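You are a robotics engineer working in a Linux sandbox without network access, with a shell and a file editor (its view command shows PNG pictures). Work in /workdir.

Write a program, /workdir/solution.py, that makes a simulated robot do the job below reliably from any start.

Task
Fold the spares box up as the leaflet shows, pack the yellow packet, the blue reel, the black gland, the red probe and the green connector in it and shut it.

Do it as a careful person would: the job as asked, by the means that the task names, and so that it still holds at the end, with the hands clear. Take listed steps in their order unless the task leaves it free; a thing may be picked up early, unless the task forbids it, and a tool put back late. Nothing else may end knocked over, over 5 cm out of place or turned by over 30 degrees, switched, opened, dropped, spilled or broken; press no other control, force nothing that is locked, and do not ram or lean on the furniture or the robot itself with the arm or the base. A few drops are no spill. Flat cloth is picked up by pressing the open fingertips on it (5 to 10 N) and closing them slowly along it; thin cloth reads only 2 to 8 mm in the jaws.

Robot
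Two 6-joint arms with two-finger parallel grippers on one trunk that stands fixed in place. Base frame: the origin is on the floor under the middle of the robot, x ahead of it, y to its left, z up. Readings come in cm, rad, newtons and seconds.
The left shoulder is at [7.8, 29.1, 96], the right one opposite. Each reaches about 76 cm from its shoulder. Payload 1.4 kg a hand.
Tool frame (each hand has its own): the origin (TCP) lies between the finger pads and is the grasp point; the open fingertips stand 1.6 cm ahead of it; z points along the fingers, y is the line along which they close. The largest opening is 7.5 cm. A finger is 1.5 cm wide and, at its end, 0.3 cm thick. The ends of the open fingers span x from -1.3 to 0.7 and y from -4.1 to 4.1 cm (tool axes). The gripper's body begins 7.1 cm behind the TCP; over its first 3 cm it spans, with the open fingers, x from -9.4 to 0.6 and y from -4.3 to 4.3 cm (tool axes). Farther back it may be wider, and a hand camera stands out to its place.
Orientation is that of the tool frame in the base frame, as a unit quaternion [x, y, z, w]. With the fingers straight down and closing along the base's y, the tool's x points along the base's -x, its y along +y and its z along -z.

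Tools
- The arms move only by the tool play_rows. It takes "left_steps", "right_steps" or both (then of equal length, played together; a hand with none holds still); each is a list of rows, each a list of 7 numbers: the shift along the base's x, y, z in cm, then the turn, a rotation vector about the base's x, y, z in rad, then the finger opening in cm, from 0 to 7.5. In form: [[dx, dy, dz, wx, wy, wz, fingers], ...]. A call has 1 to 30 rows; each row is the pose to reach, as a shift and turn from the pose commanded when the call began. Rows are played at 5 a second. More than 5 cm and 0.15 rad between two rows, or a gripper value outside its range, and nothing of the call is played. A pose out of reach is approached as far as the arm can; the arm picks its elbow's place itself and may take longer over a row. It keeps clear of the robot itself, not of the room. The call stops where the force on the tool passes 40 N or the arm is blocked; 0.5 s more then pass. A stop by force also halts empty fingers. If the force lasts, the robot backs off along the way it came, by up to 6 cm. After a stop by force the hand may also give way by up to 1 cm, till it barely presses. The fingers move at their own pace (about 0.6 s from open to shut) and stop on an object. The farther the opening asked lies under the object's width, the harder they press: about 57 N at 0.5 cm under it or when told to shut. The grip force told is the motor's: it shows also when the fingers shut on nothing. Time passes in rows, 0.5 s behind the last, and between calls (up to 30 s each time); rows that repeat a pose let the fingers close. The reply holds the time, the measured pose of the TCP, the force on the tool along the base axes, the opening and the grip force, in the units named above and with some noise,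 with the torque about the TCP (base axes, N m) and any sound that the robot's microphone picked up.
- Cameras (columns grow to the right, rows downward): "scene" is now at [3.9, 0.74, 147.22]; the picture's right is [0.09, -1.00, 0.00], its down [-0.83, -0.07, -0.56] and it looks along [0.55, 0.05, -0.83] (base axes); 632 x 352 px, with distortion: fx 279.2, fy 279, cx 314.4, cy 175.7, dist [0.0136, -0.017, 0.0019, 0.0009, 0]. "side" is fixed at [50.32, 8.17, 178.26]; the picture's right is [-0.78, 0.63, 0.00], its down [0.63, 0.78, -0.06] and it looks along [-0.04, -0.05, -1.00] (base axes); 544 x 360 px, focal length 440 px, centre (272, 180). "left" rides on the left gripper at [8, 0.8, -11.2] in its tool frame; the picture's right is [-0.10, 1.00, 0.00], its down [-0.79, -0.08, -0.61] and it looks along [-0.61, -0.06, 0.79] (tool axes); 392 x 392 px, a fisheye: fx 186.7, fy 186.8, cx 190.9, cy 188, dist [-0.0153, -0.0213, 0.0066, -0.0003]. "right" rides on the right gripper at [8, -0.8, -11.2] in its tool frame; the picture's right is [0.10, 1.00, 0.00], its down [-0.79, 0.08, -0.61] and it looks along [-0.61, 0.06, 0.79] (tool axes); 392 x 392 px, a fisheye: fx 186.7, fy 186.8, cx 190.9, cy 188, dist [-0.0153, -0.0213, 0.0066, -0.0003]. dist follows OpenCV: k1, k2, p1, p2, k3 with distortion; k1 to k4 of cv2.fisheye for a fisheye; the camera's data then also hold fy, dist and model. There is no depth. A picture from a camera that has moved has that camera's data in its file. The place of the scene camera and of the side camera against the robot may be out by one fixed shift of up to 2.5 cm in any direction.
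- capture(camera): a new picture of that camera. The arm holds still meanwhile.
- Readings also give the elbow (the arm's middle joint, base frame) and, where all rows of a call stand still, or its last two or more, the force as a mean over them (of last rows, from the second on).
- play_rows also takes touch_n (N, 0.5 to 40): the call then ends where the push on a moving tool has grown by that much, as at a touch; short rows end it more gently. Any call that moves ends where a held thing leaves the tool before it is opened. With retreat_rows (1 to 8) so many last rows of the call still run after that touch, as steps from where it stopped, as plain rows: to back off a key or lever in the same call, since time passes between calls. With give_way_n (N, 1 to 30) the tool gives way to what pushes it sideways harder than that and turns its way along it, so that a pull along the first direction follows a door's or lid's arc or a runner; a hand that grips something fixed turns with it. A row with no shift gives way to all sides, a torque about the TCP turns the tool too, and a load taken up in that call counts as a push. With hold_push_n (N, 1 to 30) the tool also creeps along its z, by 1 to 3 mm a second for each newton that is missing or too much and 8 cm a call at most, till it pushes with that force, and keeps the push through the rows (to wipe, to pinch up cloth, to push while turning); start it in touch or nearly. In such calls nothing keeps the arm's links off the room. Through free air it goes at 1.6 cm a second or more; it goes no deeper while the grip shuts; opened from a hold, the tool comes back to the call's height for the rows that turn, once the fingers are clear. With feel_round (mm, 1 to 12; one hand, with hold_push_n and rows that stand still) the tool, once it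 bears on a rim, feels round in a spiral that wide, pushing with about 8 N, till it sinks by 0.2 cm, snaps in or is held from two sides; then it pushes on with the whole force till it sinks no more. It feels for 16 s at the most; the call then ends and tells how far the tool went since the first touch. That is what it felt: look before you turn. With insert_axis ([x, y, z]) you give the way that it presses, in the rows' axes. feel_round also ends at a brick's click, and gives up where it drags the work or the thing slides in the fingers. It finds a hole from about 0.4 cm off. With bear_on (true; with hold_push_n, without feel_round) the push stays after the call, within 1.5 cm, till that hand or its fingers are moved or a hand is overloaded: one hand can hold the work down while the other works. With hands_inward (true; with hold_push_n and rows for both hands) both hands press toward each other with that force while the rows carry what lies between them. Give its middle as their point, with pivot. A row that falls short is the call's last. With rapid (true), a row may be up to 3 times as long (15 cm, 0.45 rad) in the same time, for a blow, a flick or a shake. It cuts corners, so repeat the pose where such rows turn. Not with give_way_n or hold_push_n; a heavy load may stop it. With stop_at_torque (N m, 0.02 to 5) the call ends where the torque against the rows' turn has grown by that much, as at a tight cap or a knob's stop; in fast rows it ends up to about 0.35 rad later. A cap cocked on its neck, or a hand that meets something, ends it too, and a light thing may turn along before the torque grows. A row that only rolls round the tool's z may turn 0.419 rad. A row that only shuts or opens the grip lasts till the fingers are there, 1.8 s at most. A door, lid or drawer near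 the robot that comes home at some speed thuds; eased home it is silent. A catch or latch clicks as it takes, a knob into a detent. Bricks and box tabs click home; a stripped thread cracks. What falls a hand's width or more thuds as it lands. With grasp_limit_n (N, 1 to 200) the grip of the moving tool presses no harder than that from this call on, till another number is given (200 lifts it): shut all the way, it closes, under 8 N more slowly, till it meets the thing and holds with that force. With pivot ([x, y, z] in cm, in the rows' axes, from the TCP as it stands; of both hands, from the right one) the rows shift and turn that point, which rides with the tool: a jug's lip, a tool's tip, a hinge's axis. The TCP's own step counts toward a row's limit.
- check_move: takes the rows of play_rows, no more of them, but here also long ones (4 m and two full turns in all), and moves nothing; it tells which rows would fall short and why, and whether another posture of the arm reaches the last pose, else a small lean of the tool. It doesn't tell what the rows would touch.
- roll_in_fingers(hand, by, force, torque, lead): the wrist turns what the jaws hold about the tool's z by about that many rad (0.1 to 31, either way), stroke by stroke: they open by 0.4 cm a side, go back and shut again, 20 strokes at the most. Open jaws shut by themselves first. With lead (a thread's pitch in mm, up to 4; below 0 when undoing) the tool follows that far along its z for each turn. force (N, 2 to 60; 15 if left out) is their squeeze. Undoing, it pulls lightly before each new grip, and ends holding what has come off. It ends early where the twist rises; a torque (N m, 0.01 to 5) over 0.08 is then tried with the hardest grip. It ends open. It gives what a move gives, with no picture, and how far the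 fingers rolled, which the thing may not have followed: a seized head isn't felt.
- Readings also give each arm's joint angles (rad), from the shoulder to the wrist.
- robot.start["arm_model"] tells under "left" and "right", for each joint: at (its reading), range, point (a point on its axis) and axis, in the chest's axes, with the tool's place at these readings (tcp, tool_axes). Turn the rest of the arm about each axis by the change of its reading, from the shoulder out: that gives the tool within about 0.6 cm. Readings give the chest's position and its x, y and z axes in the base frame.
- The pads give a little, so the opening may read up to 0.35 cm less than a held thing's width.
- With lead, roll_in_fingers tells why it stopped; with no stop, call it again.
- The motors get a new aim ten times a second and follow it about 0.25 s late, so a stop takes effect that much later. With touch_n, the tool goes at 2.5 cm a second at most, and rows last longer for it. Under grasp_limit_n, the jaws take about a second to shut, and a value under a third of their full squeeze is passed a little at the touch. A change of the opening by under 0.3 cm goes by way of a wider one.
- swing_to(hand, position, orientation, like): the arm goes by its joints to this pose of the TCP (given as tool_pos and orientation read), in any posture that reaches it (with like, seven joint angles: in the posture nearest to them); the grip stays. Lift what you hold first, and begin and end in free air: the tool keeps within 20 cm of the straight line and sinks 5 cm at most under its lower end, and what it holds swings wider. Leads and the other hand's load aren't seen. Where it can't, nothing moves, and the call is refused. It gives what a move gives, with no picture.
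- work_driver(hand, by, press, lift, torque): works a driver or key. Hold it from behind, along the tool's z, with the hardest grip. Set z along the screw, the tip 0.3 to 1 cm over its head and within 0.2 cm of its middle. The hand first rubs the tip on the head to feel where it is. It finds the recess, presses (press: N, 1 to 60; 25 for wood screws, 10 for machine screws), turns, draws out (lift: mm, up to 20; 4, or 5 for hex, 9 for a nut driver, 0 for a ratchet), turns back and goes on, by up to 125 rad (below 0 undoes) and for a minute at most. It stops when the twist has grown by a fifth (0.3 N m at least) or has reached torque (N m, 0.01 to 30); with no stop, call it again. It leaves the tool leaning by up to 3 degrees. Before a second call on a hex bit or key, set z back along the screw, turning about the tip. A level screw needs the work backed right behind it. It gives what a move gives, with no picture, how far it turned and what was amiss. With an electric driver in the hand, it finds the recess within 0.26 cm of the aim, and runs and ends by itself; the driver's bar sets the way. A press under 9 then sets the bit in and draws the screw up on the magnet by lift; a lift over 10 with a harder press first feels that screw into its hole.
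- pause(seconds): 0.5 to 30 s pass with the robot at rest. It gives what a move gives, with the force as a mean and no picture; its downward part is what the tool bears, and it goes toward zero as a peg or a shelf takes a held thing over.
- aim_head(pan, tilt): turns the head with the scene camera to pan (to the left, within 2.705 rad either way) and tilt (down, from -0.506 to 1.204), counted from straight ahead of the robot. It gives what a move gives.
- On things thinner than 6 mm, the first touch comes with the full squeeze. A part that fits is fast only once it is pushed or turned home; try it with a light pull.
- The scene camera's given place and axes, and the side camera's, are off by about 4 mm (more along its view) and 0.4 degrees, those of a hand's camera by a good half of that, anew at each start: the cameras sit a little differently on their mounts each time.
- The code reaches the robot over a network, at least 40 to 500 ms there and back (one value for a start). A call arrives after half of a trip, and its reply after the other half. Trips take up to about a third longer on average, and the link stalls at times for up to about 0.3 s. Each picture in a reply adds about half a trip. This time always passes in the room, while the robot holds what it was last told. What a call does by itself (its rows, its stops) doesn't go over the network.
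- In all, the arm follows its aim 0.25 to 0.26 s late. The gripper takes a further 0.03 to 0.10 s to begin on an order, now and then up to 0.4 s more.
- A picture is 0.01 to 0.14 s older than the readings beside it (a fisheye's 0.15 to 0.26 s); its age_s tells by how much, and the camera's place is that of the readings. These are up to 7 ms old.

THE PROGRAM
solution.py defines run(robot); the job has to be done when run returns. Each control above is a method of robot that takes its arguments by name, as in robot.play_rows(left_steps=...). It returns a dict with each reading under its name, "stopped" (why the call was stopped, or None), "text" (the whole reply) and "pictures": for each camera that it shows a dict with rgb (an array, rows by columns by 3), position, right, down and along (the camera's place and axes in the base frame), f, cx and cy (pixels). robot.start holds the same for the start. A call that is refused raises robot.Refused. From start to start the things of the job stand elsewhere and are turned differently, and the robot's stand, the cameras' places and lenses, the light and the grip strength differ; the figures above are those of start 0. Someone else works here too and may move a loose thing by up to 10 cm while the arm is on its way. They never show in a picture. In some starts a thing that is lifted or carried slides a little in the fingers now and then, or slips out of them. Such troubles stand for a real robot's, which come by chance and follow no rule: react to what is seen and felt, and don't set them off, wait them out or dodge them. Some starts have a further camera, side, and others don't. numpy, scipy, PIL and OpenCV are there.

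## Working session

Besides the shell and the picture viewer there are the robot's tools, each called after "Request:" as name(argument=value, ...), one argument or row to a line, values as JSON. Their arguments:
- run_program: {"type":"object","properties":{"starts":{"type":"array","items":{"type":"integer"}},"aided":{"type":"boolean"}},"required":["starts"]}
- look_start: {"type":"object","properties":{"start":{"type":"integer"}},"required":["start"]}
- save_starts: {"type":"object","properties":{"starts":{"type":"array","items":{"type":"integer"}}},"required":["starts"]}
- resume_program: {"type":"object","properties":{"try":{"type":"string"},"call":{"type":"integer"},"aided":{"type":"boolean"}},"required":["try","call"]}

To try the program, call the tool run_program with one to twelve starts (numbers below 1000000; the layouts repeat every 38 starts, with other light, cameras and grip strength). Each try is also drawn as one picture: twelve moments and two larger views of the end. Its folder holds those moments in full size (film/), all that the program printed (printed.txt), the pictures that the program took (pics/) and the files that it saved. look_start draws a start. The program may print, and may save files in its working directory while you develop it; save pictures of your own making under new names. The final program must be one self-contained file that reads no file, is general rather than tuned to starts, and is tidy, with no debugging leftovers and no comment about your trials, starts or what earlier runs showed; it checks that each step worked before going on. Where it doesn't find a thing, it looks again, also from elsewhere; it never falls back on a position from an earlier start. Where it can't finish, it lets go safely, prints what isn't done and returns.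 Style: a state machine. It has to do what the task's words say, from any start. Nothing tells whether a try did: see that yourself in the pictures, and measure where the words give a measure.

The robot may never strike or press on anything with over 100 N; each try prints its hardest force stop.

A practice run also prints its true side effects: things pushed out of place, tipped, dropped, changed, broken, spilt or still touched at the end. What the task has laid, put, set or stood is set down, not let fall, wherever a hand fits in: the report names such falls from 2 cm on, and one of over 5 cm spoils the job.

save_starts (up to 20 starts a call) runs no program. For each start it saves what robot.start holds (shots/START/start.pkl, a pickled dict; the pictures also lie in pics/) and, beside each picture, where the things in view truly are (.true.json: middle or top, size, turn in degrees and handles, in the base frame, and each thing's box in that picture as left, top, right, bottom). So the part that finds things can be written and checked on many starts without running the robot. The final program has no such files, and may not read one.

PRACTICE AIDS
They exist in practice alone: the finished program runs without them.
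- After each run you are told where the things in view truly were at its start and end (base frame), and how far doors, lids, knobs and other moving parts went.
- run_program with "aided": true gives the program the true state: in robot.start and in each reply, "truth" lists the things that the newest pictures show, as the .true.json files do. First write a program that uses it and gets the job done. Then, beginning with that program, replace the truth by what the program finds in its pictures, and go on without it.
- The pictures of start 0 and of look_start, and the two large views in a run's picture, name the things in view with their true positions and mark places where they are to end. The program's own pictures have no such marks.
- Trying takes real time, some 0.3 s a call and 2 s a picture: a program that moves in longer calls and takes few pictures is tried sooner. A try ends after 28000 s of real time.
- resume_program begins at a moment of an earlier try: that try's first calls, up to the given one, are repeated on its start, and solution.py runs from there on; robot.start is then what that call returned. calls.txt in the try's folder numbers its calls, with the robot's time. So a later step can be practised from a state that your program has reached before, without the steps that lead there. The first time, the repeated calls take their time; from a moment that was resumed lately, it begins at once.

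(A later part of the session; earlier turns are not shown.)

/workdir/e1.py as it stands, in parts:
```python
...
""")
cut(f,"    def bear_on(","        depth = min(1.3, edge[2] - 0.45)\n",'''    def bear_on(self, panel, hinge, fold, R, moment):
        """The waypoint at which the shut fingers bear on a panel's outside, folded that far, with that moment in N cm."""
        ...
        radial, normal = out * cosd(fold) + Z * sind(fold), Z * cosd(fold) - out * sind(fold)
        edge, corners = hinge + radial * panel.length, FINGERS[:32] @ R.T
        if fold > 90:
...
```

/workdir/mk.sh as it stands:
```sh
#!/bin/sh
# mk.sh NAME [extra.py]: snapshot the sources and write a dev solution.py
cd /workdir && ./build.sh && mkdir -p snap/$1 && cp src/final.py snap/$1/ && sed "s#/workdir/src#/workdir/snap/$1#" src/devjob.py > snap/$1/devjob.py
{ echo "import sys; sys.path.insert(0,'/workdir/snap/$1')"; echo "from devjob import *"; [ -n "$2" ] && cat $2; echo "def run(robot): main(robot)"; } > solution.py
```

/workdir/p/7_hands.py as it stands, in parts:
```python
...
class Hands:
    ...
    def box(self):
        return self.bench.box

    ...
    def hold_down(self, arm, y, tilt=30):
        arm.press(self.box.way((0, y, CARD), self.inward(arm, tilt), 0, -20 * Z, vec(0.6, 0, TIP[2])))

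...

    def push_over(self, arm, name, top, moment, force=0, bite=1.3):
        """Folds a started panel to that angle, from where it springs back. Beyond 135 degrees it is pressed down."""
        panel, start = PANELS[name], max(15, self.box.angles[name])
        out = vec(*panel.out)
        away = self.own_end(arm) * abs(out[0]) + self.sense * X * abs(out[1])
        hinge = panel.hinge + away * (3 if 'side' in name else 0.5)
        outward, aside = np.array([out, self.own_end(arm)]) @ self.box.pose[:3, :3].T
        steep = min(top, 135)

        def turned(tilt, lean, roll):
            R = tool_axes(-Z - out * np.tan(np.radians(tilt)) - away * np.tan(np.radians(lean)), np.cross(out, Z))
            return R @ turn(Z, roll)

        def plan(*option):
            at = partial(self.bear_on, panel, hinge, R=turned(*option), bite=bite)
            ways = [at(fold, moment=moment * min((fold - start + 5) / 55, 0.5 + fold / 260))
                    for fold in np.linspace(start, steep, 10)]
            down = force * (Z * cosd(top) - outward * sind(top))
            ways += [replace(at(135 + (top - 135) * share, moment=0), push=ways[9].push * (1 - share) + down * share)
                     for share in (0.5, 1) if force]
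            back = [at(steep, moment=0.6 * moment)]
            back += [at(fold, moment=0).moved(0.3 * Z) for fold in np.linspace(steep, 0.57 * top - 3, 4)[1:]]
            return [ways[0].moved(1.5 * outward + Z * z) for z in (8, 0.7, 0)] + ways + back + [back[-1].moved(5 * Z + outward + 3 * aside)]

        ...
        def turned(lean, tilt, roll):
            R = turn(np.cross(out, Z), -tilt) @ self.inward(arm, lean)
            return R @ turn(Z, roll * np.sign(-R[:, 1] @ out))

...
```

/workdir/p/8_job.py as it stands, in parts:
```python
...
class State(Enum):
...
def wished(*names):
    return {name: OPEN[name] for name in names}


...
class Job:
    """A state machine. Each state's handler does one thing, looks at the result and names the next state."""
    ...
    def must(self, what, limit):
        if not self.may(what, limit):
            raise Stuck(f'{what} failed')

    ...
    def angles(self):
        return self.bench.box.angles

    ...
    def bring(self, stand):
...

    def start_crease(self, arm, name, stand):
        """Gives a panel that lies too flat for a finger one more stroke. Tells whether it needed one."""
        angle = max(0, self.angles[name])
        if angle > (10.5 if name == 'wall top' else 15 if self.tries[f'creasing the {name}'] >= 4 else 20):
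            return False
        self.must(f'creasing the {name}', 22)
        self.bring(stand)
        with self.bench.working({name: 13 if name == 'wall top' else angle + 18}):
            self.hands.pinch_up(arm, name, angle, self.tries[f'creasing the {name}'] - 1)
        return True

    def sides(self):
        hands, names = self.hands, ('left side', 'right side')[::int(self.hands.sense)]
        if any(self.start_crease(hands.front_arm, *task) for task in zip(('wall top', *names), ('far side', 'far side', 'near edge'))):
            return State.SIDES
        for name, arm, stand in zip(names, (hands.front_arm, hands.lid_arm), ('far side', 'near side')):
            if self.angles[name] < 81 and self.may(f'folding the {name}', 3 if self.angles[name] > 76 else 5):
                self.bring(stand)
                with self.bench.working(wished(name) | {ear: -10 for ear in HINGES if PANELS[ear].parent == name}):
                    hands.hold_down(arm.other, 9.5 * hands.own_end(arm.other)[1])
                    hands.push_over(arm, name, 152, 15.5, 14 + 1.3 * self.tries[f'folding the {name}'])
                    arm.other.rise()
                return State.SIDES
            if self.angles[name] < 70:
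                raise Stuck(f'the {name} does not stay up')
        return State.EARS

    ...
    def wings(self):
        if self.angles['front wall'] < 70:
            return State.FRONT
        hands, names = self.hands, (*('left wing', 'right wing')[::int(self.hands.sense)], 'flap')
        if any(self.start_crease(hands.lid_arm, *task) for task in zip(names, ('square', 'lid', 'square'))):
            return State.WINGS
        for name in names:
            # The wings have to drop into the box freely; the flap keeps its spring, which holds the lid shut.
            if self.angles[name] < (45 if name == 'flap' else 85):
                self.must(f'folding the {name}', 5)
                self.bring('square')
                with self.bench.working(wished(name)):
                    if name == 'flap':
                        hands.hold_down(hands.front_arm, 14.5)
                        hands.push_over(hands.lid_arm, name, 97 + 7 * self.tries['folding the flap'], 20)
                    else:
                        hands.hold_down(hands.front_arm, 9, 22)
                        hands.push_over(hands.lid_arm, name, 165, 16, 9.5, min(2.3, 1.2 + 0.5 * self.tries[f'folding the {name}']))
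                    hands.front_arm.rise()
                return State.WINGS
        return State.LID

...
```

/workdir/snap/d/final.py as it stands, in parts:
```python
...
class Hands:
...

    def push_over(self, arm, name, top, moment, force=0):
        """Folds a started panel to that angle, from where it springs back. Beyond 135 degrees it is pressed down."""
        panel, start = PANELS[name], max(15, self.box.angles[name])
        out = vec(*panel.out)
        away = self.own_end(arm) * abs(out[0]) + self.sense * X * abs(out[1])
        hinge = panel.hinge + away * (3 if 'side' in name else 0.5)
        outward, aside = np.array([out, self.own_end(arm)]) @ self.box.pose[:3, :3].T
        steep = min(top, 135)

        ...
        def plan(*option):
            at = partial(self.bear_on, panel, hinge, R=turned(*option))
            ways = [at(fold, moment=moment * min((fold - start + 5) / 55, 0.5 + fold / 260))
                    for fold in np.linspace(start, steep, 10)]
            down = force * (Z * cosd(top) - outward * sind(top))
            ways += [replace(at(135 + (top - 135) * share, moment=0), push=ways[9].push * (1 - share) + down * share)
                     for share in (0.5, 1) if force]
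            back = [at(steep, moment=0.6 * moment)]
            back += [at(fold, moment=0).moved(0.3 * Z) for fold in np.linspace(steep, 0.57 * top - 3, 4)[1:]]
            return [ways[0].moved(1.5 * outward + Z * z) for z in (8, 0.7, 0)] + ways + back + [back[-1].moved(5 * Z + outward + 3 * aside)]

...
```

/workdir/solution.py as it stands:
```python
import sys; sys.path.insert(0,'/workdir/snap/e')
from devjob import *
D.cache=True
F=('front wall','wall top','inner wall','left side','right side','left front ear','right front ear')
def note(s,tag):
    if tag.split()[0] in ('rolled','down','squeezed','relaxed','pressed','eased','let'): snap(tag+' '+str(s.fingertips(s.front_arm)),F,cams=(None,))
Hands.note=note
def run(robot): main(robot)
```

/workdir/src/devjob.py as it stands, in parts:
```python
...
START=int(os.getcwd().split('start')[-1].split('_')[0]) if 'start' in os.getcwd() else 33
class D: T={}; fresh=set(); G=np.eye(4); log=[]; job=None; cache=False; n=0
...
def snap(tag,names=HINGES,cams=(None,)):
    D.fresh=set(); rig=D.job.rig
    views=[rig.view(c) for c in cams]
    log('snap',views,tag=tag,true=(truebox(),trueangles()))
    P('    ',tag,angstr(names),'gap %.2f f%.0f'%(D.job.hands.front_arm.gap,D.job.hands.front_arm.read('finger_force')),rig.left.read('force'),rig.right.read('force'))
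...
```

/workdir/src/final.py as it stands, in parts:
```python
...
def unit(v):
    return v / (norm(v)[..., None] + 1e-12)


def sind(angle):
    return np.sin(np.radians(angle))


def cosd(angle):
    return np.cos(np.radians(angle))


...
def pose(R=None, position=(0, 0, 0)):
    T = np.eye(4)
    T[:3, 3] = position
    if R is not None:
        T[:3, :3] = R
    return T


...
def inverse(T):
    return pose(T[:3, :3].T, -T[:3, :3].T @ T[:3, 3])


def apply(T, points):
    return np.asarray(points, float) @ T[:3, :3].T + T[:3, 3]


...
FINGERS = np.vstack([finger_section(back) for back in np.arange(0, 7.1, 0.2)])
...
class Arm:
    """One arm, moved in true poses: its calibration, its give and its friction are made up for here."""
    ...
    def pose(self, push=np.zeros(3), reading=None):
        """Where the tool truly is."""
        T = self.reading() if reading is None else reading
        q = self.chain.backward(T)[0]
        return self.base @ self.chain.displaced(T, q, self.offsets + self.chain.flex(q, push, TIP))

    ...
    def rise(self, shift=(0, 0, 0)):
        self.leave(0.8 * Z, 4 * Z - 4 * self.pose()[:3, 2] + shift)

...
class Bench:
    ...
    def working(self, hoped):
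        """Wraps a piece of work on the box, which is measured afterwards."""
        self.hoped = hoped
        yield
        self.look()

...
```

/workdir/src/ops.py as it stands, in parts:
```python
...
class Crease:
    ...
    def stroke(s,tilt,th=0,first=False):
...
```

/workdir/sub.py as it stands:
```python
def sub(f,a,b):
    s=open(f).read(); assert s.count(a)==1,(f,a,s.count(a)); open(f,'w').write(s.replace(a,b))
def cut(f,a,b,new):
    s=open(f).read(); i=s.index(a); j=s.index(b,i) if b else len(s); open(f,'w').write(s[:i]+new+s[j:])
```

```bash
cd /workdir && cat >> e1.py <<'E'
sub(f,"depth = min(1.3, edge[2] - 0.45)","depth = min(bite, edge[2] - 0.45)")
sub(f,"edge, corners = hinge + radial * panel.length, FINGERS[:32] @ R.T","edge, corners = hinge + radial * panel.length, FINGERS[FINGERS[:, 2] > -bite - 0.15] @ R.T")
sub(f,"def push_over(self, arm, name, top, moment, force=0, bite=1.3):","def push_over(self, arm, name, top, moment, force=0):")
sub(f,"R=turned(*option), bite=bite)","R=turned(*option))")
sub(f,"down = force * (Z * cosd(top) - outward * sind(top))","down = force * unit(at(top, moment=1).push)")
f='p/8_job.py'
sub(f,"""hands.push_over(hands.lid_arm, name, 165, 16, 9.5, min(2.3, 1.2 + 0.5 * self.tries[f'folding the {name}']))""",
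"""hands.push_over(hands.lid_arm, name, 165, (13, 9, 16)[(self.tries[f'folding the {name}'] - 1) % 3], 9.5)""")
cut(f,"    def start_crease(","        self.bring(stand)\n        with self.bench.working({name: 13",'''    def start_crease(self, arm, name, stand, enough):
        """Gives a panel that lies too flat for a finger one more stroke. Tells whether it needed one."""
        angle, pushes = max(0, self.angles[name]), self.tries[f'folding the {name}']
        if angle > enough + 5 * pushes or angle > 15 and self.tries[f'deepening the {name}'] > 1 + pushes:
            return False
        self.tries[f'deepening the {name}'] += angle > 15
        self.must(f'creasing the {name}', 25)
''')
sub(f,"""        if any(self.start_crease(hands.front_arm, *task) for task in zip(('wall top', *names), ('far side', 'far side', 'near edge'))):
""","""        creases = zip(('wall top', *names), ('far side', 'far side', 'near edge'), (10.5, 20, 26))
        if any(self.start_crease(hands.front_arm, *crease) for crease in creases):
""")
sub(f,"""        if any(self.start_crease(hands.lid_arm, *task) for task in zip(names, ('square', 'lid', 'square'))):
""","""        creases = zip(names, ('square', 'lid', 'square'), (21, 28, 20))
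        if any(self.start_crease(hands.lid_arm, *crease) for crease in creases):
""")
E
python3 e1.py && cat > x4.py <<'E'
D.cache=True
# wall-top crease and wings only, with looks along the wing's push
def sides(s):
    if s.start_crease(s.hands.front_arm,'wall top','far side',10.5): return State.SIDES
    return State.WINGS
Job.sides=sides
_w=Job.wings
def wings(s):
    s.bench.box.angles['front wall']=71 if False else s.bench.box.angles['front wall']
    hands=s.hands; names=('left wing','right wing')[::int(hands.sense)]
    if any(s.start_crease(hands.lid_arm,*c) for c in zip(names,('square','lid'),(21,28))): return State.WINGS
    for name in names:
        if s.angles[name]<85:
            s.must(f'folding the {name}',3); s.bring('square')
            with s.bench.working(wished(name)):
                hands.hold_down(hands.front_arm,9,22); D.wing=name
                hands.push_over(hands.lid_arm,name,165,(13,9,16)[(s.tries[f'folding the {name}']-1)%3],9.5); D.wing=None
                hands.front_arm.rise()
            return State.WINGS
    return State.DONE
Job.wings=wings; D.wing=None
_go=Arm.go
def go(s,*ways,**k):
    if D.wing and k.get('hold')==2 and len(ways)>9 and START%2==0:
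        B=inverse(D.job.bench.box.pose)
        for a,b in ((0,4),(4,7),(7,9),(9,11),(11,12),(12,13)):
            _go(s,*ways[a:b],step=1,hold=1); w=ways[b-1]
            snap('goal %s is %s'%(apply(B,w.point),apply(B@s.pose(w.push),w.at)),(D.wing,'lid'))
        return
    return _go(s,*ways,**k)
Arm.go=go
E
./mk.sh f x4.py && cat solution.py | head -3; sed -n '/def push_over/,/def fold_ear/p' p/7_hands.py | grep -n "ways\["
```

```text
import sys; sys.path.insert(0,'/workdir/snap/f')
from devjob import *
D.cache=True
19:            ways += [replace(at(135 + (top - 135) * share, moment=0), push=ways[9].push * (1 - share) + down * share)
23:            return [ways[0].moved(1.5 * outward + Z * z) for z in (8, 0.7, 0)] + ways + back + [back[-1].moved(5 * Z + outward + 3 * aside)]
32:        arm.travel(ways[0])
33:        arm.settle(ways[1])
35:            arm.go(*ways[2:-5], step=1, hold=2)
38:            arm.go(*ways[2:-5], step=1)
39:            arm.settle(ways[-6], 0.1)
41:        arm.go(*ways[-5:], step=1.5)
```

```bash
cd /workdir && sed -i 's/and START%2==0/and START in (36,12,24)/' x4.py && ./mk.sh f x4.py
```

```text
(no output)
```

Request:
run_program(
  starts=[36,74,12,5,24,6,16,25],
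  aided=true,
)

```text
start 36: the program ran to its end; ended at 655 s after 328 calls; force stops 0; side effects: none; picture: runs/065_start36/film.png
truly, at the start (base frame, cm): spares box middle [50.0, -20.2, 72.1], turned -28.0 degrees; yellow packet middle [63.5, 19.6, 73.0], turned -40.0 degrees; spares box inside top [50.1, -20.1, 72.3], turned -28.0 degrees; blue reel middle [41.7, 5.9, 72.9], turned 10.0 degrees; black gland middle [40.6, 19.8, 73.1], turned 13.0 degrees; red probe middle [43.4, -52.9, 73.0], turned -30.0 degrees; green connector middle [33.3, -40.9, 73.0], turned -69.0 degrees; spares box left front ear middle [35.1, -23.4, 72.1], turned to -0.0 degrees (shut 90.0, open 0.0); spares box left side middle [39.6, -14.8, 72.1], turned to 0.0 degrees (shut 90.0, open 0.0); spares box inner wall middle [42.8, -33.9, 72.1], turned to -0.0 degrees (shut 90.0, open 0.0); spares box wall top middle [44.1, -31.4, 72.1], turned to -0.0 degrees (shut 90.0, open 0.0); spares box front wall middle [45.5, -28.8, 72.1], turned to -0.0 degrees (shut 90.0, open 0.0); spares box left back ear middle [44.1, -6.2, 72.1], turned to 0.0 degrees (shut 90.0, open 0.0); spares box right front ear middle [55.8, -34.3, 72.1], turned to -0.0 degrees (shut 90.0, open 0.0); spares box back wall middle [54.5, -11.6, 72.1], turned to -0.0 degrees (shut 90.0, open 0.0); spares box right side middle [60.4, -25.6, 72.1], turned to 0.0 degrees (shut 90.0, open 0.0)
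truly, at the end (base frame, cm): spares box middle [39.2, -6.5, 72.2], turned 0.0 degrees; yellow packet middle [51.3, -46.5, 73.0], turned 161.0 degrees; spares box inside top [39.2, -6.3, 72.3], turned 0.0 degrees; blue reel middle [42.1, -43.6, 72.9], turned -11.0 degrees; black gland middle [54.2, 25.4, 73.1], turned 84.0 degrees; red probe middle [43.4, -52.9, 73.0], turned -30.0 degrees; green connector middle [33.3, -40.9, 73.0], turned -69.0 degrees; spares box lid flap middle [39.3, 21.2, 72.2], turned to 0.3 degrees (shut 90.0, open 0.0); spares box left lid wing middle [31.0, 12.8, 74.0], turned to 103.1 degrees (shut 90.0, open 0.0); spares box inner wall middle [39.1, -21.9, 72.7], turned to -0.7 degrees (shut 90.0, open 0.0); spares box wall top middle [39.1, -19.1, 72.2], turned to 11.1 degrees (shut 90.0, open 0.0); spares box lid middle [39.2, 12.4, 72.1], turned to -0.0 degrees (shut 90.0, open 0.0); spares box left front ear middle [27.4, -16.2, 72.2], turned to 0.0 degrees (shut 90.0, open 0.0); spares box front wall middle [39.1, -16.2, 72.2], turned to -0.0 degrees (shut 90.0, open 0.0); spares box right lid wing middle [47.5, 12.7, 74.0], turned to 102.9 degrees (shut 90.0, open 0.0); spares box left back ear middle [27.5, 3.2, 72.2], turned to 0.1 degrees (shut 90.0, open 0.0)
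truly, parts that move: spares box left front ear turns from 90 (shut) to 0 (open) degrees: -0 at the start, -0 to 0.1 on the way, 0 at the end; spares box left side turns from 90 (shut) to 0 (open) degrees: 0 at the start, 0 to 0.1 on the way, 0 at the end; spares box inner wall turns from 90 (shut) to 0 (open) degrees: -0 at the start, -0.9 to 3.8 on the way, -0.7 at the end; spares box wall top turns from 90 (shut) to 0 (open) degrees: -0 at the start, -0.2 to 11.1 on the way, 11.1 at the end; spares box front wall turns from 90 (shut) to 0 (open) degrees: -0 at the start, -0.1 to -0 on the way, -0 at the end; spares box left back ear turns from 90 (shut) to 0 (open) degrees: 0 at the start, 0 to 0.2 on the way, 0.1 at the end; spares box right front ear turns from 90 (shut) to 0 (open) degrees: -0 at the start, -0 to 0.2 on the way, 0.2 at the end; spares box back wall turns from 90 (shut) to 0 (open) degrees: -0 at the start, -0.1 to 0.1 on the way, 0 at the end

start 74: the program ran to its end; ended at 950 s after 431 calls; force stops 0; side effects: none; picture: runs/065_start74/film.png
truly, at the start (base frame, cm): spares box middle [50.0, -20.2, 72.1], turned -28.0 degrees; yellow packet middle [63.5, 19.6, 73.0], turned -40.0 degrees; spares box inside top [50.1, -20.1, 72.3], turned -28.0 degrees; blue reel middle [41.7, 5.9, 72.9], turned 10.0 degrees; black gland middle [40.6, 19.8, 73.1], turned 13.0 degrees; red probe middle [43.4, -52.9, 73.0], turned -30.0 degrees; green connector middle [33.3, -40.9, 73.0], turned -69.0 degrees; spares box left front ear middle [35.1, -23.4, 72.1], turned to -0.0 degrees (shut 90.0, open 0.0); spares box inner wall middle [42.8, -33.9, 72.1], turned to -0.0 degrees (shut 90.0, open 0.0); spares box wall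 top middle [44.1, -31.4, 72.1], turned to -0.0 degrees (shut 90.0, open 0.0); spares box left side middle [39.6, -14.8, 72.1], turned to 0.0 degrees (shut 90.0, open 0.0); spares box front wall middle [45.5, -28.8, 72.1], turned to -0.0 degrees (shut 90.0, open 0.0); spares box left back ear middle [44.1, -6.2, 72.1], turned to 0.0 degrees (shut 90.0, open 0.0); spares box right front ear middle [55.8, -34.3, 72.1], turned to -0.0 degrees (shut 90.0, open 0.0); spares box back wall middle [54.5, -11.6, 72.1], turned to -0.0 degrees (shut 90.0, open 0.0); spares box right side middle [60.4, -25.6, 72.1], turned to 0.0 degrees (shut 90.0, open 0.0)
truly, at the end (base frame, cm): spares box middle [39.2, -6.7, 72.2], turned 0.0 degrees; yellow packet middle [51.2, -46.3, 73.0], turned 160.0 degrees; spares box inside top [39.2, -6.5, 72.3], turned 0.0 degrees; blue reel middle [36.2, -59.9, 72.9], turned -34.0 degrees; black gland middle [53.8, 25.4, 73.1], turned 83.0 degrees; red probe middle [43.4, -52.9, 73.0], turned -30.0 degrees; green connector middle [33.3, -40.9, 73.0], turned -69.0 degrees; spares box inner wall middle [39.3, -22.1, 72.9], turned to 0.2 degrees (shut 90.0, open 0.0); spares box left front ear middle [27.6, -16.5, 72.2], turned to 0.0 degrees (shut 90.0, open 0.0); spares box lid flap middle [39.1, 21.0, 72.2], turned to 0.6 degrees (shut 90.0, open 0.0); spares box wall top middle [39.3, -19.3, 72.2], turned to 13.3 degrees (shut 90.0, open 0.0); surge arrester socket middle [42.0, -68.5, 74.3], turned -83.0 degrees; spares box front wall middle [39.3, -16.4, 72.2], turned to -0.0 degrees (shut 90.0, open 0.0); spares box left lid wing middle [30.8, 12.5, 74.0], turned to 100.8 degrees (shut 90.0, open 0.0)
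truly, parts that move: spares box left front ear turns from 90 (shut) to 0 (open) degrees: -0 at the start, -0 to -0 on the way, 0 at the end; spares box inner wall turns from 90 (shut) to 0 (open) degrees: -0 at the start, -1.5 to 12.5 on the way, 0.2 at the end; spares box wall top turns from 90 (shut) to 0 (open) degrees: -0 at the start, -0.2 to 36.1 on the way, 13.3 at the end; spares box left side turns from 90 (shut) to 0 (open) degrees: 0 at the start, 0 to 0.1 on the way, 0 at the end; spares box front wall turns from 90 (shut) to 0 (open) degrees: -0 at the start, -0.1 to -0 on the way, -0 at the end; spares box left back ear turns from 90 (shut) to 0 (open) degrees: 0 at the start, 0 to 0 on the way, -0 at the end; spares box right front ear turns from 90 (shut) to 0 (open) degrees: -0 at the start, -0 to 0.2 on the way, 0.1 at the end; spares box back wall turns from 90 (shut) to 0 (open) degrees: -0 at the start, -0.1 to -0 on the way, 0 at the end

start 12: the program ran to its end; ended at 759 s after 350 calls; force stops 0; side effects: none; picture: runs/065_start12/film.png
truly, at the start (base frame, cm): spares box middle [50.8, 4.6, 72.1], turned 175.0 degrees; yellow packet middle [41.2, 27.7, 73.0], turned -8.0 degrees; spares box inside top [50.8, 4.5, 72.3], turned 175.0 degrees; blue reel middle [75.3, 37.2, 72.9], turned 34.0 degrees; black gland middle [51.4, 29.6, 73.1], turned -36.0 degrees; red probe middle [40.6, -31.0, 73.0], turned -19.0 degrees; green connector middle [70.0, -31.4, 73.0], turned 90.0 degrees; spares box right front ear middle [40.0, 15.3, 72.1], turned to -0.0 degrees (shut 90.0, open 0.0); spares box right side middle [39.2, 5.6, 72.1], turned to 0.0 degrees (shut 90.0, open 0.0); spares box right back ear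 middle [38.4, -4.0, 72.1], turned to 0.0 degrees (shut 90.0, open 0.0); spares box inner wall middle [52.2, 20.0, 72.1], turned to -0.0 degrees (shut 90.0, open 0.0); spares box wall top middle [51.9, 17.2, 72.1], turned to -0.0 degrees (shut 90.0, open 0.0); spares box front wall middle [51.7, 14.3, 72.1], turned to -0.0 degrees (shut 90.0, open 0.0); spares box right lid wing middle [38.6, -13.6, 72.1], turned to 0.0 degrees (shut 90.0, open 0.0); spares box back wall middle [50.0, -5.1, 72.1], turned to -0.0 degrees (shut 90.0, open 0.0); spares box lid middle [49.2, -14.2, 72.1], turned to -0.0 degrees (shut 90.0, open 0.0)
truly, at the end (base frame, cm): spares box middle [41.2, -0.9, 72.2], turned 180.0 degrees; yellow packet middle [40.8, 33.1, 73.0], turned 1.0 degrees; spares box inside top [41.2, -1.1, 72.3], turned 180.0 degrees; blue reel middle [67.3, 36.4, 72.9], turned 31.0 degrees; black gland middle [51.4, 29.6, 73.1], turned -36.0 degrees; red probe middle [42.1, -40.2, 73.0], turned -104.0 degrees; green connector middle [52.7, -37.3, 73.0], turned 81.0 degrees; surge arrester socket middle [47.0, -53.5, 74.3], turned -83.0 degrees; spares box lid flap middle [40.9, -28.6, 72.2], turned to 0.4 degrees (shut 90.0, open 0.0); spares box right lid wing middle [32.7, -20.1, 74.0], turned to 103.0 degrees (shut 90.0, open 0.0); black plug-in fuse middle [45.0, -61.0, 73.1], turned -86.0 degrees; spares box lid middle [41.0, -19.8, 72.1], turned to -0.0 degrees (shut 90.0, open 0.0); red plug-in fuse middle [45.0, -67.0, 73.1], turned -98.0 degrees; spares box inner wall middle [41.3, 14.5, 72.8], turned to -0.0 degrees (shut 90.0, open 0.0); spares box left lid wing middle [49.3, -20.2, 74.0], turned to 103.1 degrees (shut 90.0, open 0.0)
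truly, parts that move: spares box right front ear turns from 90 (shut) to 0 (open) degrees: -0 at the start, -0 to 0.1 on the way, 0 at the end; spares box right side turns from 90 (shut) to 0 (open) degrees: 0 at the start, 0 to 0 on the way, -0 at the end; spares box right back ear turns from 90 (shut) to 0 (open) degrees: 0 at the start, 0 to 0 on the way, -0 at the end; spares box inner wall turns from 90 (shut) to 0 (open) degrees: -0 at the start, -0.2 to 3.6 on the way, -0 at the end; spares box wall top turns from 90 (shut) to 0 (open) degrees: -0 at the start, -0.1 to 10.9 on the way, 10.9 at the end; spares box front wall turns from 90 (shut) to 0 (open) degrees: -0 at the start, -0.2 to -0 on the way, -0 at the end; spares box right lid wing turns from 90 (shut) to 0 (open) degrees: 0 at the start, 0 to 172 on the way, 103 at the end; spares box back wall turns from 90 (shut) to 0 (open) degrees: -0 at the start, -0.1 to 0.1 on the way, 0 at the end

start 5: the program ran to its end; ended at 891 s after 415 calls; force stops 0; side effects: none; picture: runs/065_start5/film.png
truly, at the start (base frame, cm): spares box middle [50.6, 13.8, 72.1], turned -163.0 degrees; yellow packet middle [39.4, 38.5, 73.0], turned 49.0 degrees; spares box inside top [50.6, 13.7, 72.3], turned -163.0 degrees; blue reel middle [62.8, 36.3, 72.9], turned 166.0 degrees; black gland middle [49.1, 39.6, 73.1], turned 152.0 degrees; red probe middle [69.8, -17.1, 73.0], turned -120.0 degrees; green connector middle [63.1, -26.0, 73.0], turned 92.0 degrees; surge arrester socket middle [42.0, -48.5, 74.3], turned -83.0 degrees; black plug-in fuse middle [40.0, -56.0, 73.1], turned -86.0 degrees; black fuse holder middle [55.0, -50.5, 75.1], turned -94.0 degrees; spares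 box right front ear middle [36.5, 19.7, 72.1], turned to -0.0 degrees (shut 90.0, open 0.0); red plug-in fuse middle [40.0, -62.0, 73.1], turned -98.0 degrees; red fuse holder middle [55.0, -56.5, 75.1], turned -85.0 degrees; spares box inner wall middle [46.1, 28.6, 72.1], turned to -0.0 degrees (shut 90.0, open 0.0); spares box wall top middle [46.9, 25.9, 72.1], turned to -0.0 degrees (shut 90.0, open 0.0); spares box front wall middle [47.7, 23.1, 72.1], turned to -0.0 degrees (shut 90.0, open 0.0)
truly, at the end (base frame, cm): spares box middle [40.7, -0.2, 72.2], turned 179.0 degrees; yellow packet middle [39.4, 38.5, 73.0], turned 49.0 degrees; spares box inside top [40.7, -0.3, 72.3], turned 179.0 degrees; blue reel middle [62.8, 36.3, 72.9], turned 166.0 degrees; black gland middle [49.1, 39.6, 73.1], turned 152.0 degrees; red probe middle [56.1, -32.9, 73.0], turned -92.0 degrees; green connector middle [52.4, -42.0, 73.0], turned 76.0 degrees; surge arrester socket middle [42.0, -48.5, 74.3], turned -83.0 degrees; black plug-in fuse middle [40.0, -56.0, 73.1], turned -86.0 degrees; red plug-in fuse middle [40.0, -62.0, 73.1], turned -98.0 degrees; spares box lid flap middle [40.0, -27.8, 72.2], turned to 0.3 degrees (shut 90.0, open 0.0); spares box right lid wing middle [29.8, -19.1, 73.1], turned to 30.2 degrees (shut 90.0, open 0.0); black fuse holder middle [55.0, -50.5, 75.1], turned -94.0 degrees; red fuse holder middle [55.0, -56.5, 75.1], turned -85.0 degrees; spares box lid middle [40.2, -19.1, 72.2], turned to 0.1 degrees (shut 90.0, open 0.0); spares box inner wall middle [41.1, 15.2, 72.8], turned to -0.4 degrees (shut 90.0, open 0.0)
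truly, parts that move: spares box right front ear turns from 90 (shut) to 0 (open) degrees: -0 at the start, -0 to 0.1 on the way, 0.1 at the end; spares box inner wall turns from 90 (shut) to 0 (open) degrees: -0 at the start, -0.7 to 5.3 on the way, -0.4 at the end; spares box wall top turns from 90 (shut) to 0 (open) degrees: -0 at the start, -0.1 to 11.6 on the way, 11.6 at the end; spares box front wall turns from 90 (shut) to 0 (open) degrees: -0 at the start, -0.3 to -0 on the way, -0 at the end; spares box lid flap turns from 90 (shut) to 0 (open) degrees: 0 at the start, 0 to 0.4 on the way, 0.3 at the end; spares box lid turns from 90 (shut) to 0 (open) degrees: -0 at the start, -0 to 0.5 on the way, 0.1 at the end; spares box left lid wing turns from 90 (shut) to 0 (open) degrees: 0 at the start, 0 to 109.9 on the way, 66.3 at the end; spares box right lid wing turns from 90 (shut) to 0 (open) degrees: 0 at the start, 0 to 65.6 on the way, 30.2 at the end

start 24: the program ran to its end; ended at 604 s after 302 calls; force stops 0; side effects: none; picture: runs/065_start24/film.png
truly, at the start (base frame, cm): spares box middle [44.0, -2.8, 72.1], turned 176.0 degrees; yellow packet middle [46.5, 20.7, 73.0], turned -57.0 degrees; spares box inside top [44.0, -2.9, 72.3], turned 176.0 degrees; blue reel middle [34.3, 24.7, 72.9], turned -100.0 degrees; black gland middle [32.9, 15.9, 73.1], turned 14.0 degrees; red probe middle [26.0, -43.6, 73.0], turned -118.0 degrees; green connector middle [50.0, -40.3, 73.0], turned 62.0 degrees; spares box right front ear middle [33.1, 7.9, 72.1], turned to -0.0 degrees (shut 90.0, open 0.0); spares box right side middle [32.3, -1.9, 72.1], turned to 0.0 degrees (shut 90.0, open 0.0); spares box right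 back ear middle [31.6, -11.5, 72.1], turned to 0.0 degrees (shut 90.0, open 0.0); spares box front wall middle [44.8, 6.9, 72.1], turned to -0.0 degrees (shut 90.0, open 0.0); spares box wall top middle [45.0, 9.8, 72.1], turned to -0.0 degrees (shut 90.0, open 0.0); spares box right lid wing middle [32.0, -21.1, 72.1], turned to 0.0 degrees (shut 90.0, open 0.0); spares box inner wall middle [45.2, 12.7, 72.1], turned to -0.0 degrees (shut 90.0, open 0.0); spares box back wall middle [43.3, -12.4, 72.1], turned to -0.0 degrees (shut 90.0, open 0.0); spares box lid middle [42.6, -21.6, 72.1], turned to -0.0 degrees (shut 90.0, open 0.0)
truly, at the end (base frame, cm): spares box middle [40.4, 0.2, 72.2], turned 179.0 degrees; yellow packet middle [52.0, 26.2, 73.0], turned -5.0 degrees; spares box inside top [40.4, 0.0, 72.3], turned 179.0 degrees; blue reel middle [34.3, 30.8, 72.9], turned -98.0 degrees; black gland middle [44.6, 30.8, 73.1], turned 92.0 degrees; red probe middle [30.0, -47.2, 73.0], turned -126.0 degrees; green connector middle [50.0, -40.3, 73.0], turned 62.0 degrees; spares box lid flap middle [40.1, -27.5, 72.2], turned to 0.4 degrees (shut 90.0, open 0.0); spares box right lid wing middle [31.9, -18.9, 74.0], turned to 102.9 degrees (shut 90.0, open 0.0); spares box inner wall middle [40.6, 15.6, 72.7], turned to 1.0 degrees (shut 90.0, open 0.0); spares box wall top middle [40.6, 12.8, 72.2], turned to 10.0 degrees (shut 90.0, open 0.0); spares box lid middle [40.2, -18.7, 72.2], turned to 0.0 degrees (shut 90.0, open 0.0); spares box right front ear middle [28.9, 10.1, 72.2], turned to 0.1 degrees (shut 90.0, open 0.0); spares box front wall middle [40.6, 9.9, 72.2], turned to -0.0 degrees (shut 90.0, open 0.0); spares box left lid wing middle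 [48.5, -19.2, 74.0], turned to 102.9 degrees (shut 90.0, open 0.0); spares box back wall middle [40.3, -9.5, 72.1], turned to 0.0 degrees (shut 90.0, open 0.0)
truly, parts that move: spares box right front ear turns from 90 (shut) to 0 (open) degrees: -0 at the start, -0 to 0.1 on the way, 0.1 at the end; spares box right side turns from 90 (shut) to 0 (open) degrees: 0 at the start, 0 to 0.1 on the way, 0.1 at the end; spares box right back ear turns from 90 (shut) to 0 (open) degrees: 0 at the start, 0 to 0.1 on the way, 0.1 at the end; spares box front wall turns from 90 (shut) to 0 (open) degrees: -0 at the start, -0.2 to -0 on the way, -0 at the end; spares box wall top turns from 90 (shut) to 0 (open) degrees: -0 at the start, -0.1 to 10.5 on the way, 10 at the end; spares box right lid wing turns from 90 (shut) to 0 (open) degrees: 0 at the start, 0 to 172 on the way, 102.9 at the end; spares box inner wall turns from 90 (shut) to 0 (open) degrees: -0 at the start, -1.4 to 4.2 on the way, 1 at the end; spares box back wall turns from 90 (shut) to 0 (open) degrees: -0 at the start, -0.1 to -0 on the way, 0 at the end

start 6: the program ran to its end; ended at 544 s after 276 calls; force stops 0; side effects: spares box on the floor; picture: runs/065_start6/film.png
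truly, at the start (base frame, cm): spares box middle [48.1, -3.0, 72.1], turned -169.0 degrees; yellow packet middle [51.2, 31.9, 73.0], turned 78.0 degrees; spares box inside top [48.1, -3.1, 72.3], turned -169.0 degrees; blue reel middle [40.8, 26.0, 72.9], turned -54.0 degrees; black gland middle [59.1, 17.4, 73.1], turned 92.0 degrees; red probe middle [37.5, -40.7, 73.0], turned 103.0 degrees; green connector middle [41.6, -33.5, 73.0], turned -44.0 degrees; spares box right back ear middle [38.5, -14.7, 72.1], turned to 0.0 degrees (shut 90.0, open 0.0); spares box right lid wing middle [41.3, -23.9, 72.1], turned to 0.0 degrees (shut 90.0, open 0.0); spares box right side middle [36.6, -5.2, 72.1], turned to 0.0 degrees (shut 90.0, open 0.0); spares box back wall middle [49.9, -12.5, 72.1], turned to -0.0 degrees (shut 90.0, open 0.0); spares box lid middle [51.7, -21.6, 72.1], turned to -0.0 degrees (shut 90.0, open 0.0); spares box right front ear middle [34.7, 4.3, 72.1], turned to -0.0 degrees (shut 90.0, open 0.0); spares box lid flap middle [53.4, -30.1, 72.1], turned to 0.0 degrees (shut 90.0, open 0.0); spares box front wall middle [46.2, 6.6, 72.1], turned to -0.0 degrees (shut 90.0, open 0.0); spares box left back ear middle [61.4, -10.2, 72.1], turned to 0.0 degrees (shut 90.0, open 0.0)
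truly, at the end (base frame, cm): spares box middle [45.4, -10.7, 0.2], turned 175.0 degrees; yellow packet middle [51.6, 29.9, 73.0], turned 1.0 degrees; spares box inside top [45.4, -10.9, 0.3], turned 175.0 degrees; blue reel middle [36.6, 31.5, 72.9], turned -49.0 degrees; black gland middle [59.1, 17.4, 73.1], turned 92.0 degrees; red probe middle [37.5, -40.7, 73.0], turned 103.0 degrees; green connector middle [48.4, -40.3, 73.0], turned -13.0 degrees; surge arrester socket middle [42.0, -63.5, 74.3], turned -83.0 degrees; black plug-in fuse middle [40.0, -71.0, 73.1], turned -86.0 degrees
truly, parts that move: spares box right back ear turns from 90 (shut) to 0 (open) degrees: 0 at the start, 0 to 0.1 on the way, 0 at the end; spares box right lid wing turns from 90 (shut) to 0 (open) degrees: 0 at the start, 0 to 0.4 on the way, 0.4 at the end; spares box right side turns from 90 (shut) to 0 (open) degrees: 0 at the start, 0 to 0 on the way, 0 at the end; spares box back wall turns from 90 (shut) to 0 (open) degrees: -0 at the start, -0.4 to -0 on the way, -0.4 at the end; spares box lid turns from 90 (shut) to 0 (open) degrees: -0 at the start, -0.2 to 0.1 on the way, -0.2 at the end; spares box right front ear turns from 90 (shut) to 0 (open) degrees: -0 at the start, -0 to 0.1 on the way, 0.1 at the end; spares box lid flap turns from 90 (shut) to 0 (open) degrees: 0 at the start, 0 to 0.8 on the way, 0.8 at the end; spares box front wall turns from 90 (shut) to 0 (open) degrees: -0 at the start, -0.2 to -0 on the way, -0 at the end

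start 16: the program ran to its end; ended at 723 s after 309 calls; force stops 0; side effects: none; picture: runs/065_start16/film.png
truly, at the start (base frame, cm): spares box middle [46.2, -10.8, 72.1], turned 170.0 degrees; yellow packet middle [36.5, 21.9, 73.0], turned -141.0 degrees; spares box inside top [46.1, -11.0, 72.3], turned 170.0 degrees; blue reel middle [51.8, 19.7, 72.9], turned -176.0 degrees; black gland middle [58.6, 22.4, 73.1], turned 3.0 degrees; red probe middle [56.0, -41.7, 73.0], turned 170.0 degrees; green connector middle [42.5, -54.4, 73.0], turned -51.0 degrees; spares box right front ear middle [36.4, 0.9, 72.1], turned to -0.0 degrees (shut 90.0, open 0.0); spares box right side middle [34.6, -8.7, 72.1], turned to 0.0 degrees (shut 90.0, open 0.0); spares box inner wall middle [48.9, 4.4, 72.1], turned to -0.0 degrees (shut 90.0, open 0.0); spares box wall top middle [48.4, 1.6, 72.1], turned to -0.0 degrees (shut 90.0, open 0.0); spares box front wall middle [47.9, -1.2, 72.1], turned to -0.0 degrees (shut 90.0, open 0.0); spares box right back ear middle [32.9, -18.2, 72.1], turned to 0.0 degrees (shut 90.0, open 0.0); spares box right lid wing middle [32.3, -27.8, 72.1], turned to 0.0 degrees (shut 90.0, open 0.0); spares box back wall middle [44.4, -20.4, 72.1], turned to -0.0 degrees (shut 90.0, open 0.0); spares box lid middle [42.8, -29.4, 72.1], turned to -0.0 degrees (shut 90.0, open 0.0)
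truly, at the end (base frame, cm): spares box middle [39.7, 0.6, 72.2], turned 180.0 degrees; yellow packet middle [36.9, -46.5, 73.0], turned 151.0 degrees; spares box inside top [39.7, 0.4, 72.3], turned 180.0 degrees; blue reel middle [52.2, 25.4, 72.9], turned 177.0 degrees; black gland middle [56.7, 18.8, 73.1], turned -47.0 degrees; red probe middle [50.2, -48.4, 73.0], turned 167.0 degrees; green connector middle [42.5, -54.4, 73.0], turned -51.0 degrees; spares box lid flap middle [39.6, -27.1, 72.2], turned to 0.6 degrees (shut 90.0, open 0.0); spares box right lid wing middle [29.5, -18.6, 73.5], turned to 42.4 degrees (shut 90.0, open 0.0); surge arrester socket middle [42.0, -68.5, 74.3], turned -83.0 degrees; spares box lid middle [39.7, -18.4, 72.2], turned to 0.1 degrees (shut 90.0, open 0.0); spares box inner wall middle [39.8, 15.9, 72.9], turned to 2.0 degrees (shut 90.0, open 0.0); spares box left lid wing middle [49.1, -18.7, 73.9], turned to 66.8 degrees (shut 90.0, open 0.0)
truly, parts that move: spares box right front ear turns from 90 (shut) to 0 (open) degrees: -0 at the start, -0 to -0 on the way, 0 at the end; spares box right side turns from 90 (shut) to 0 (open) degrees: 0 at the start, 0 to 0.2 on the way, 0.2 at the end; spares box inner wall turns from 90 (shut) to 0 (open) degrees: -0 at the start, -1.4 to 17.5 on the way, 2 at the end; spares box wall top turns from 90 (shut) to 0 (open) degrees: -0 at the start, -0.2 to 33.9 on the way, 11.5 at the end; spares box front wall turns from 90 (shut) to 0 (open) degrees: -0 at the start, -0.2 to 0.3 on the way, -0 at the end; spares box right back ear turns from 90 (shut) to 0 (open) degrees: 0 at the start, 0 to 0.2 on the way, 0.2 at the end; spares box right lid wing turns from 90 (shut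) to 0 (open) degrees: 0 at the start, 0 to 87.2 on the way, 42.4 at the end; spares box back wall turns from 90 (shut) to 0 (open) degrees: -0 at the start, -0.9 to 0.1 on the way, 0 at the end

start 25: the program ran to its end; ended at 574 s after 279 calls; force stops 0; side effects: none; picture: runs/065_start25/film.png
truly, at the start (base frame, cm): spares box middle [38.1, 1.7, 72.1], turned 155.0 degrees; yellow packet middle [32.9, 26.7, 73.0], turned 179.0 degrees; spares box inside top [38.1, 1.6, 72.3], turned 155.0 degrees; blue reel middle [49.8, 30.9, 72.9], turned 122.0 degrees; black gland middle [57.7, -6.3, 73.1], turned 160.0 degrees; red probe middle [51.0, -37.4, 73.0], turned -7.0 degrees; green connector middle [39.3, -29.5, 73.0], turned 51.0 degrees; spares box left lid wing middle [39.8, -20.2, 72.1], turned to 0.0 degrees (shut 90.0, open 0.0); spares box lid middle [30.2, -15.5, 72.1], turned to 0.0 degrees (shut 90.0, open 0.0); spares box lid flap middle [26.6, -23.4, 72.1], turned to 0.0 degrees (shut 90.0, open 0.0); spares box right front ear middle [31.6, 15.5, 72.1], turned to -0.0 degrees (shut 90.0, open 0.0); spares box back wall middle [34.1, -7.1, 72.1], turned to -0.0 degrees (shut 90.0, open 0.0); spares box right side middle [27.5, 6.6, 72.1], turned to 0.0 degrees (shut 90.0, open 0.0); spares box left back ear middle [44.7, -11.9, 72.1], turned to 0.0 degrees (shut 90.0, open 0.0); spares box front wall middle [42.2, 10.6, 72.1], turned to -0.0 degrees (shut 90.0, open 0.0); spares box wall top middle [43.4, 13.2, 72.1], turned to -0.0 degrees (shut 90.0, open 0.0)
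truly, at the end (base frame, cm): spares box middle [40.6, -0.5, 72.2], turned 177.0 degrees; yellow packet middle [35.4, 33.3, 73.0], turned -173.0 degrees; spares box inside top [40.6, -0.6, 72.3], turned 177.0 degrees; blue reel middle [49.8, 30.9, 72.9], turned 122.0 degrees; black gland middle [56.6, -29.2, 73.1], turned 91.0 degrees; red probe middle [51.0, -37.4, 73.0], turned -7.0 degrees; green connector middle [35.2, -38.3, 73.0], turned -16.0 degrees; surge arrester socket middle [32.0, -58.5, 74.3], turned -83.0 degrees; spares box lid flap middle [39.3, -28.1, 72.2], turned to 0.3 degrees (shut 90.0, open 0.0); black plug-in fuse middle [30.0, -66.0, 73.1], turned -86.0 degrees; black fuse holder middle [45.0, -60.5, 75.1], turned -94.0 degrees; spares box right lid wing middle [29.4, -19.2, 73.2], turned to 33.4 degrees (shut 90.0, open 0.0); red fuse holder middle [45.0, -66.5, 75.1], turned -85.0 degrees; red plug-in fuse middle [30.0, -72.0, 73.1], turned -98.0 degrees; spares box lid middle [39.7, -19.4, 72.2], turned to 0.1 degrees (shut 90.0, open 0.0); spares box inner wall middle [41.3, 14.9, 72.7], turned to -1.0 degrees (shut 90.0, open 0.0)
truly, parts that move: spares box left lid wing turns from 90 (shut) to 0 (open) degrees: 0 at the start, 0 to 110 on the way, 65.9 at the end; spares box lid turns from 90 (shut) to 0 (open) degrees: 0 at the start, 0 to 0.5 on the way, 0.1 at the end; spares box lid flap turns from 90 (shut) to 0 (open) degrees: 0 at the start, 0 to 0.3 on the way, 0.3 at the end; spares box right front ear turns from 90 (shut) to 0 (open) degrees: -0 at the start, -0 to 0.2 on the way, 0.1 at the end; spares box back wall turns from 90 (shut) to 0 (open) degrees: -0 at the start, -0.1 to -0 on the way, 0 at the end; spares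 box right side turns from 90 (shut) to 0 (open) degrees: 0 at the start, 0 to 0.1 on the way, 0.1 at the end; spares box left back ear turns from 90 (shut) to 0 (open) degrees: 0 at the start, 0 to 0.2 on the way, 0.2 at the end; spares box front wall turns from 90 (shut) to 0 (open) degrees: -0 at the start, -0.2 to -0 on the way, -0 at the end
```

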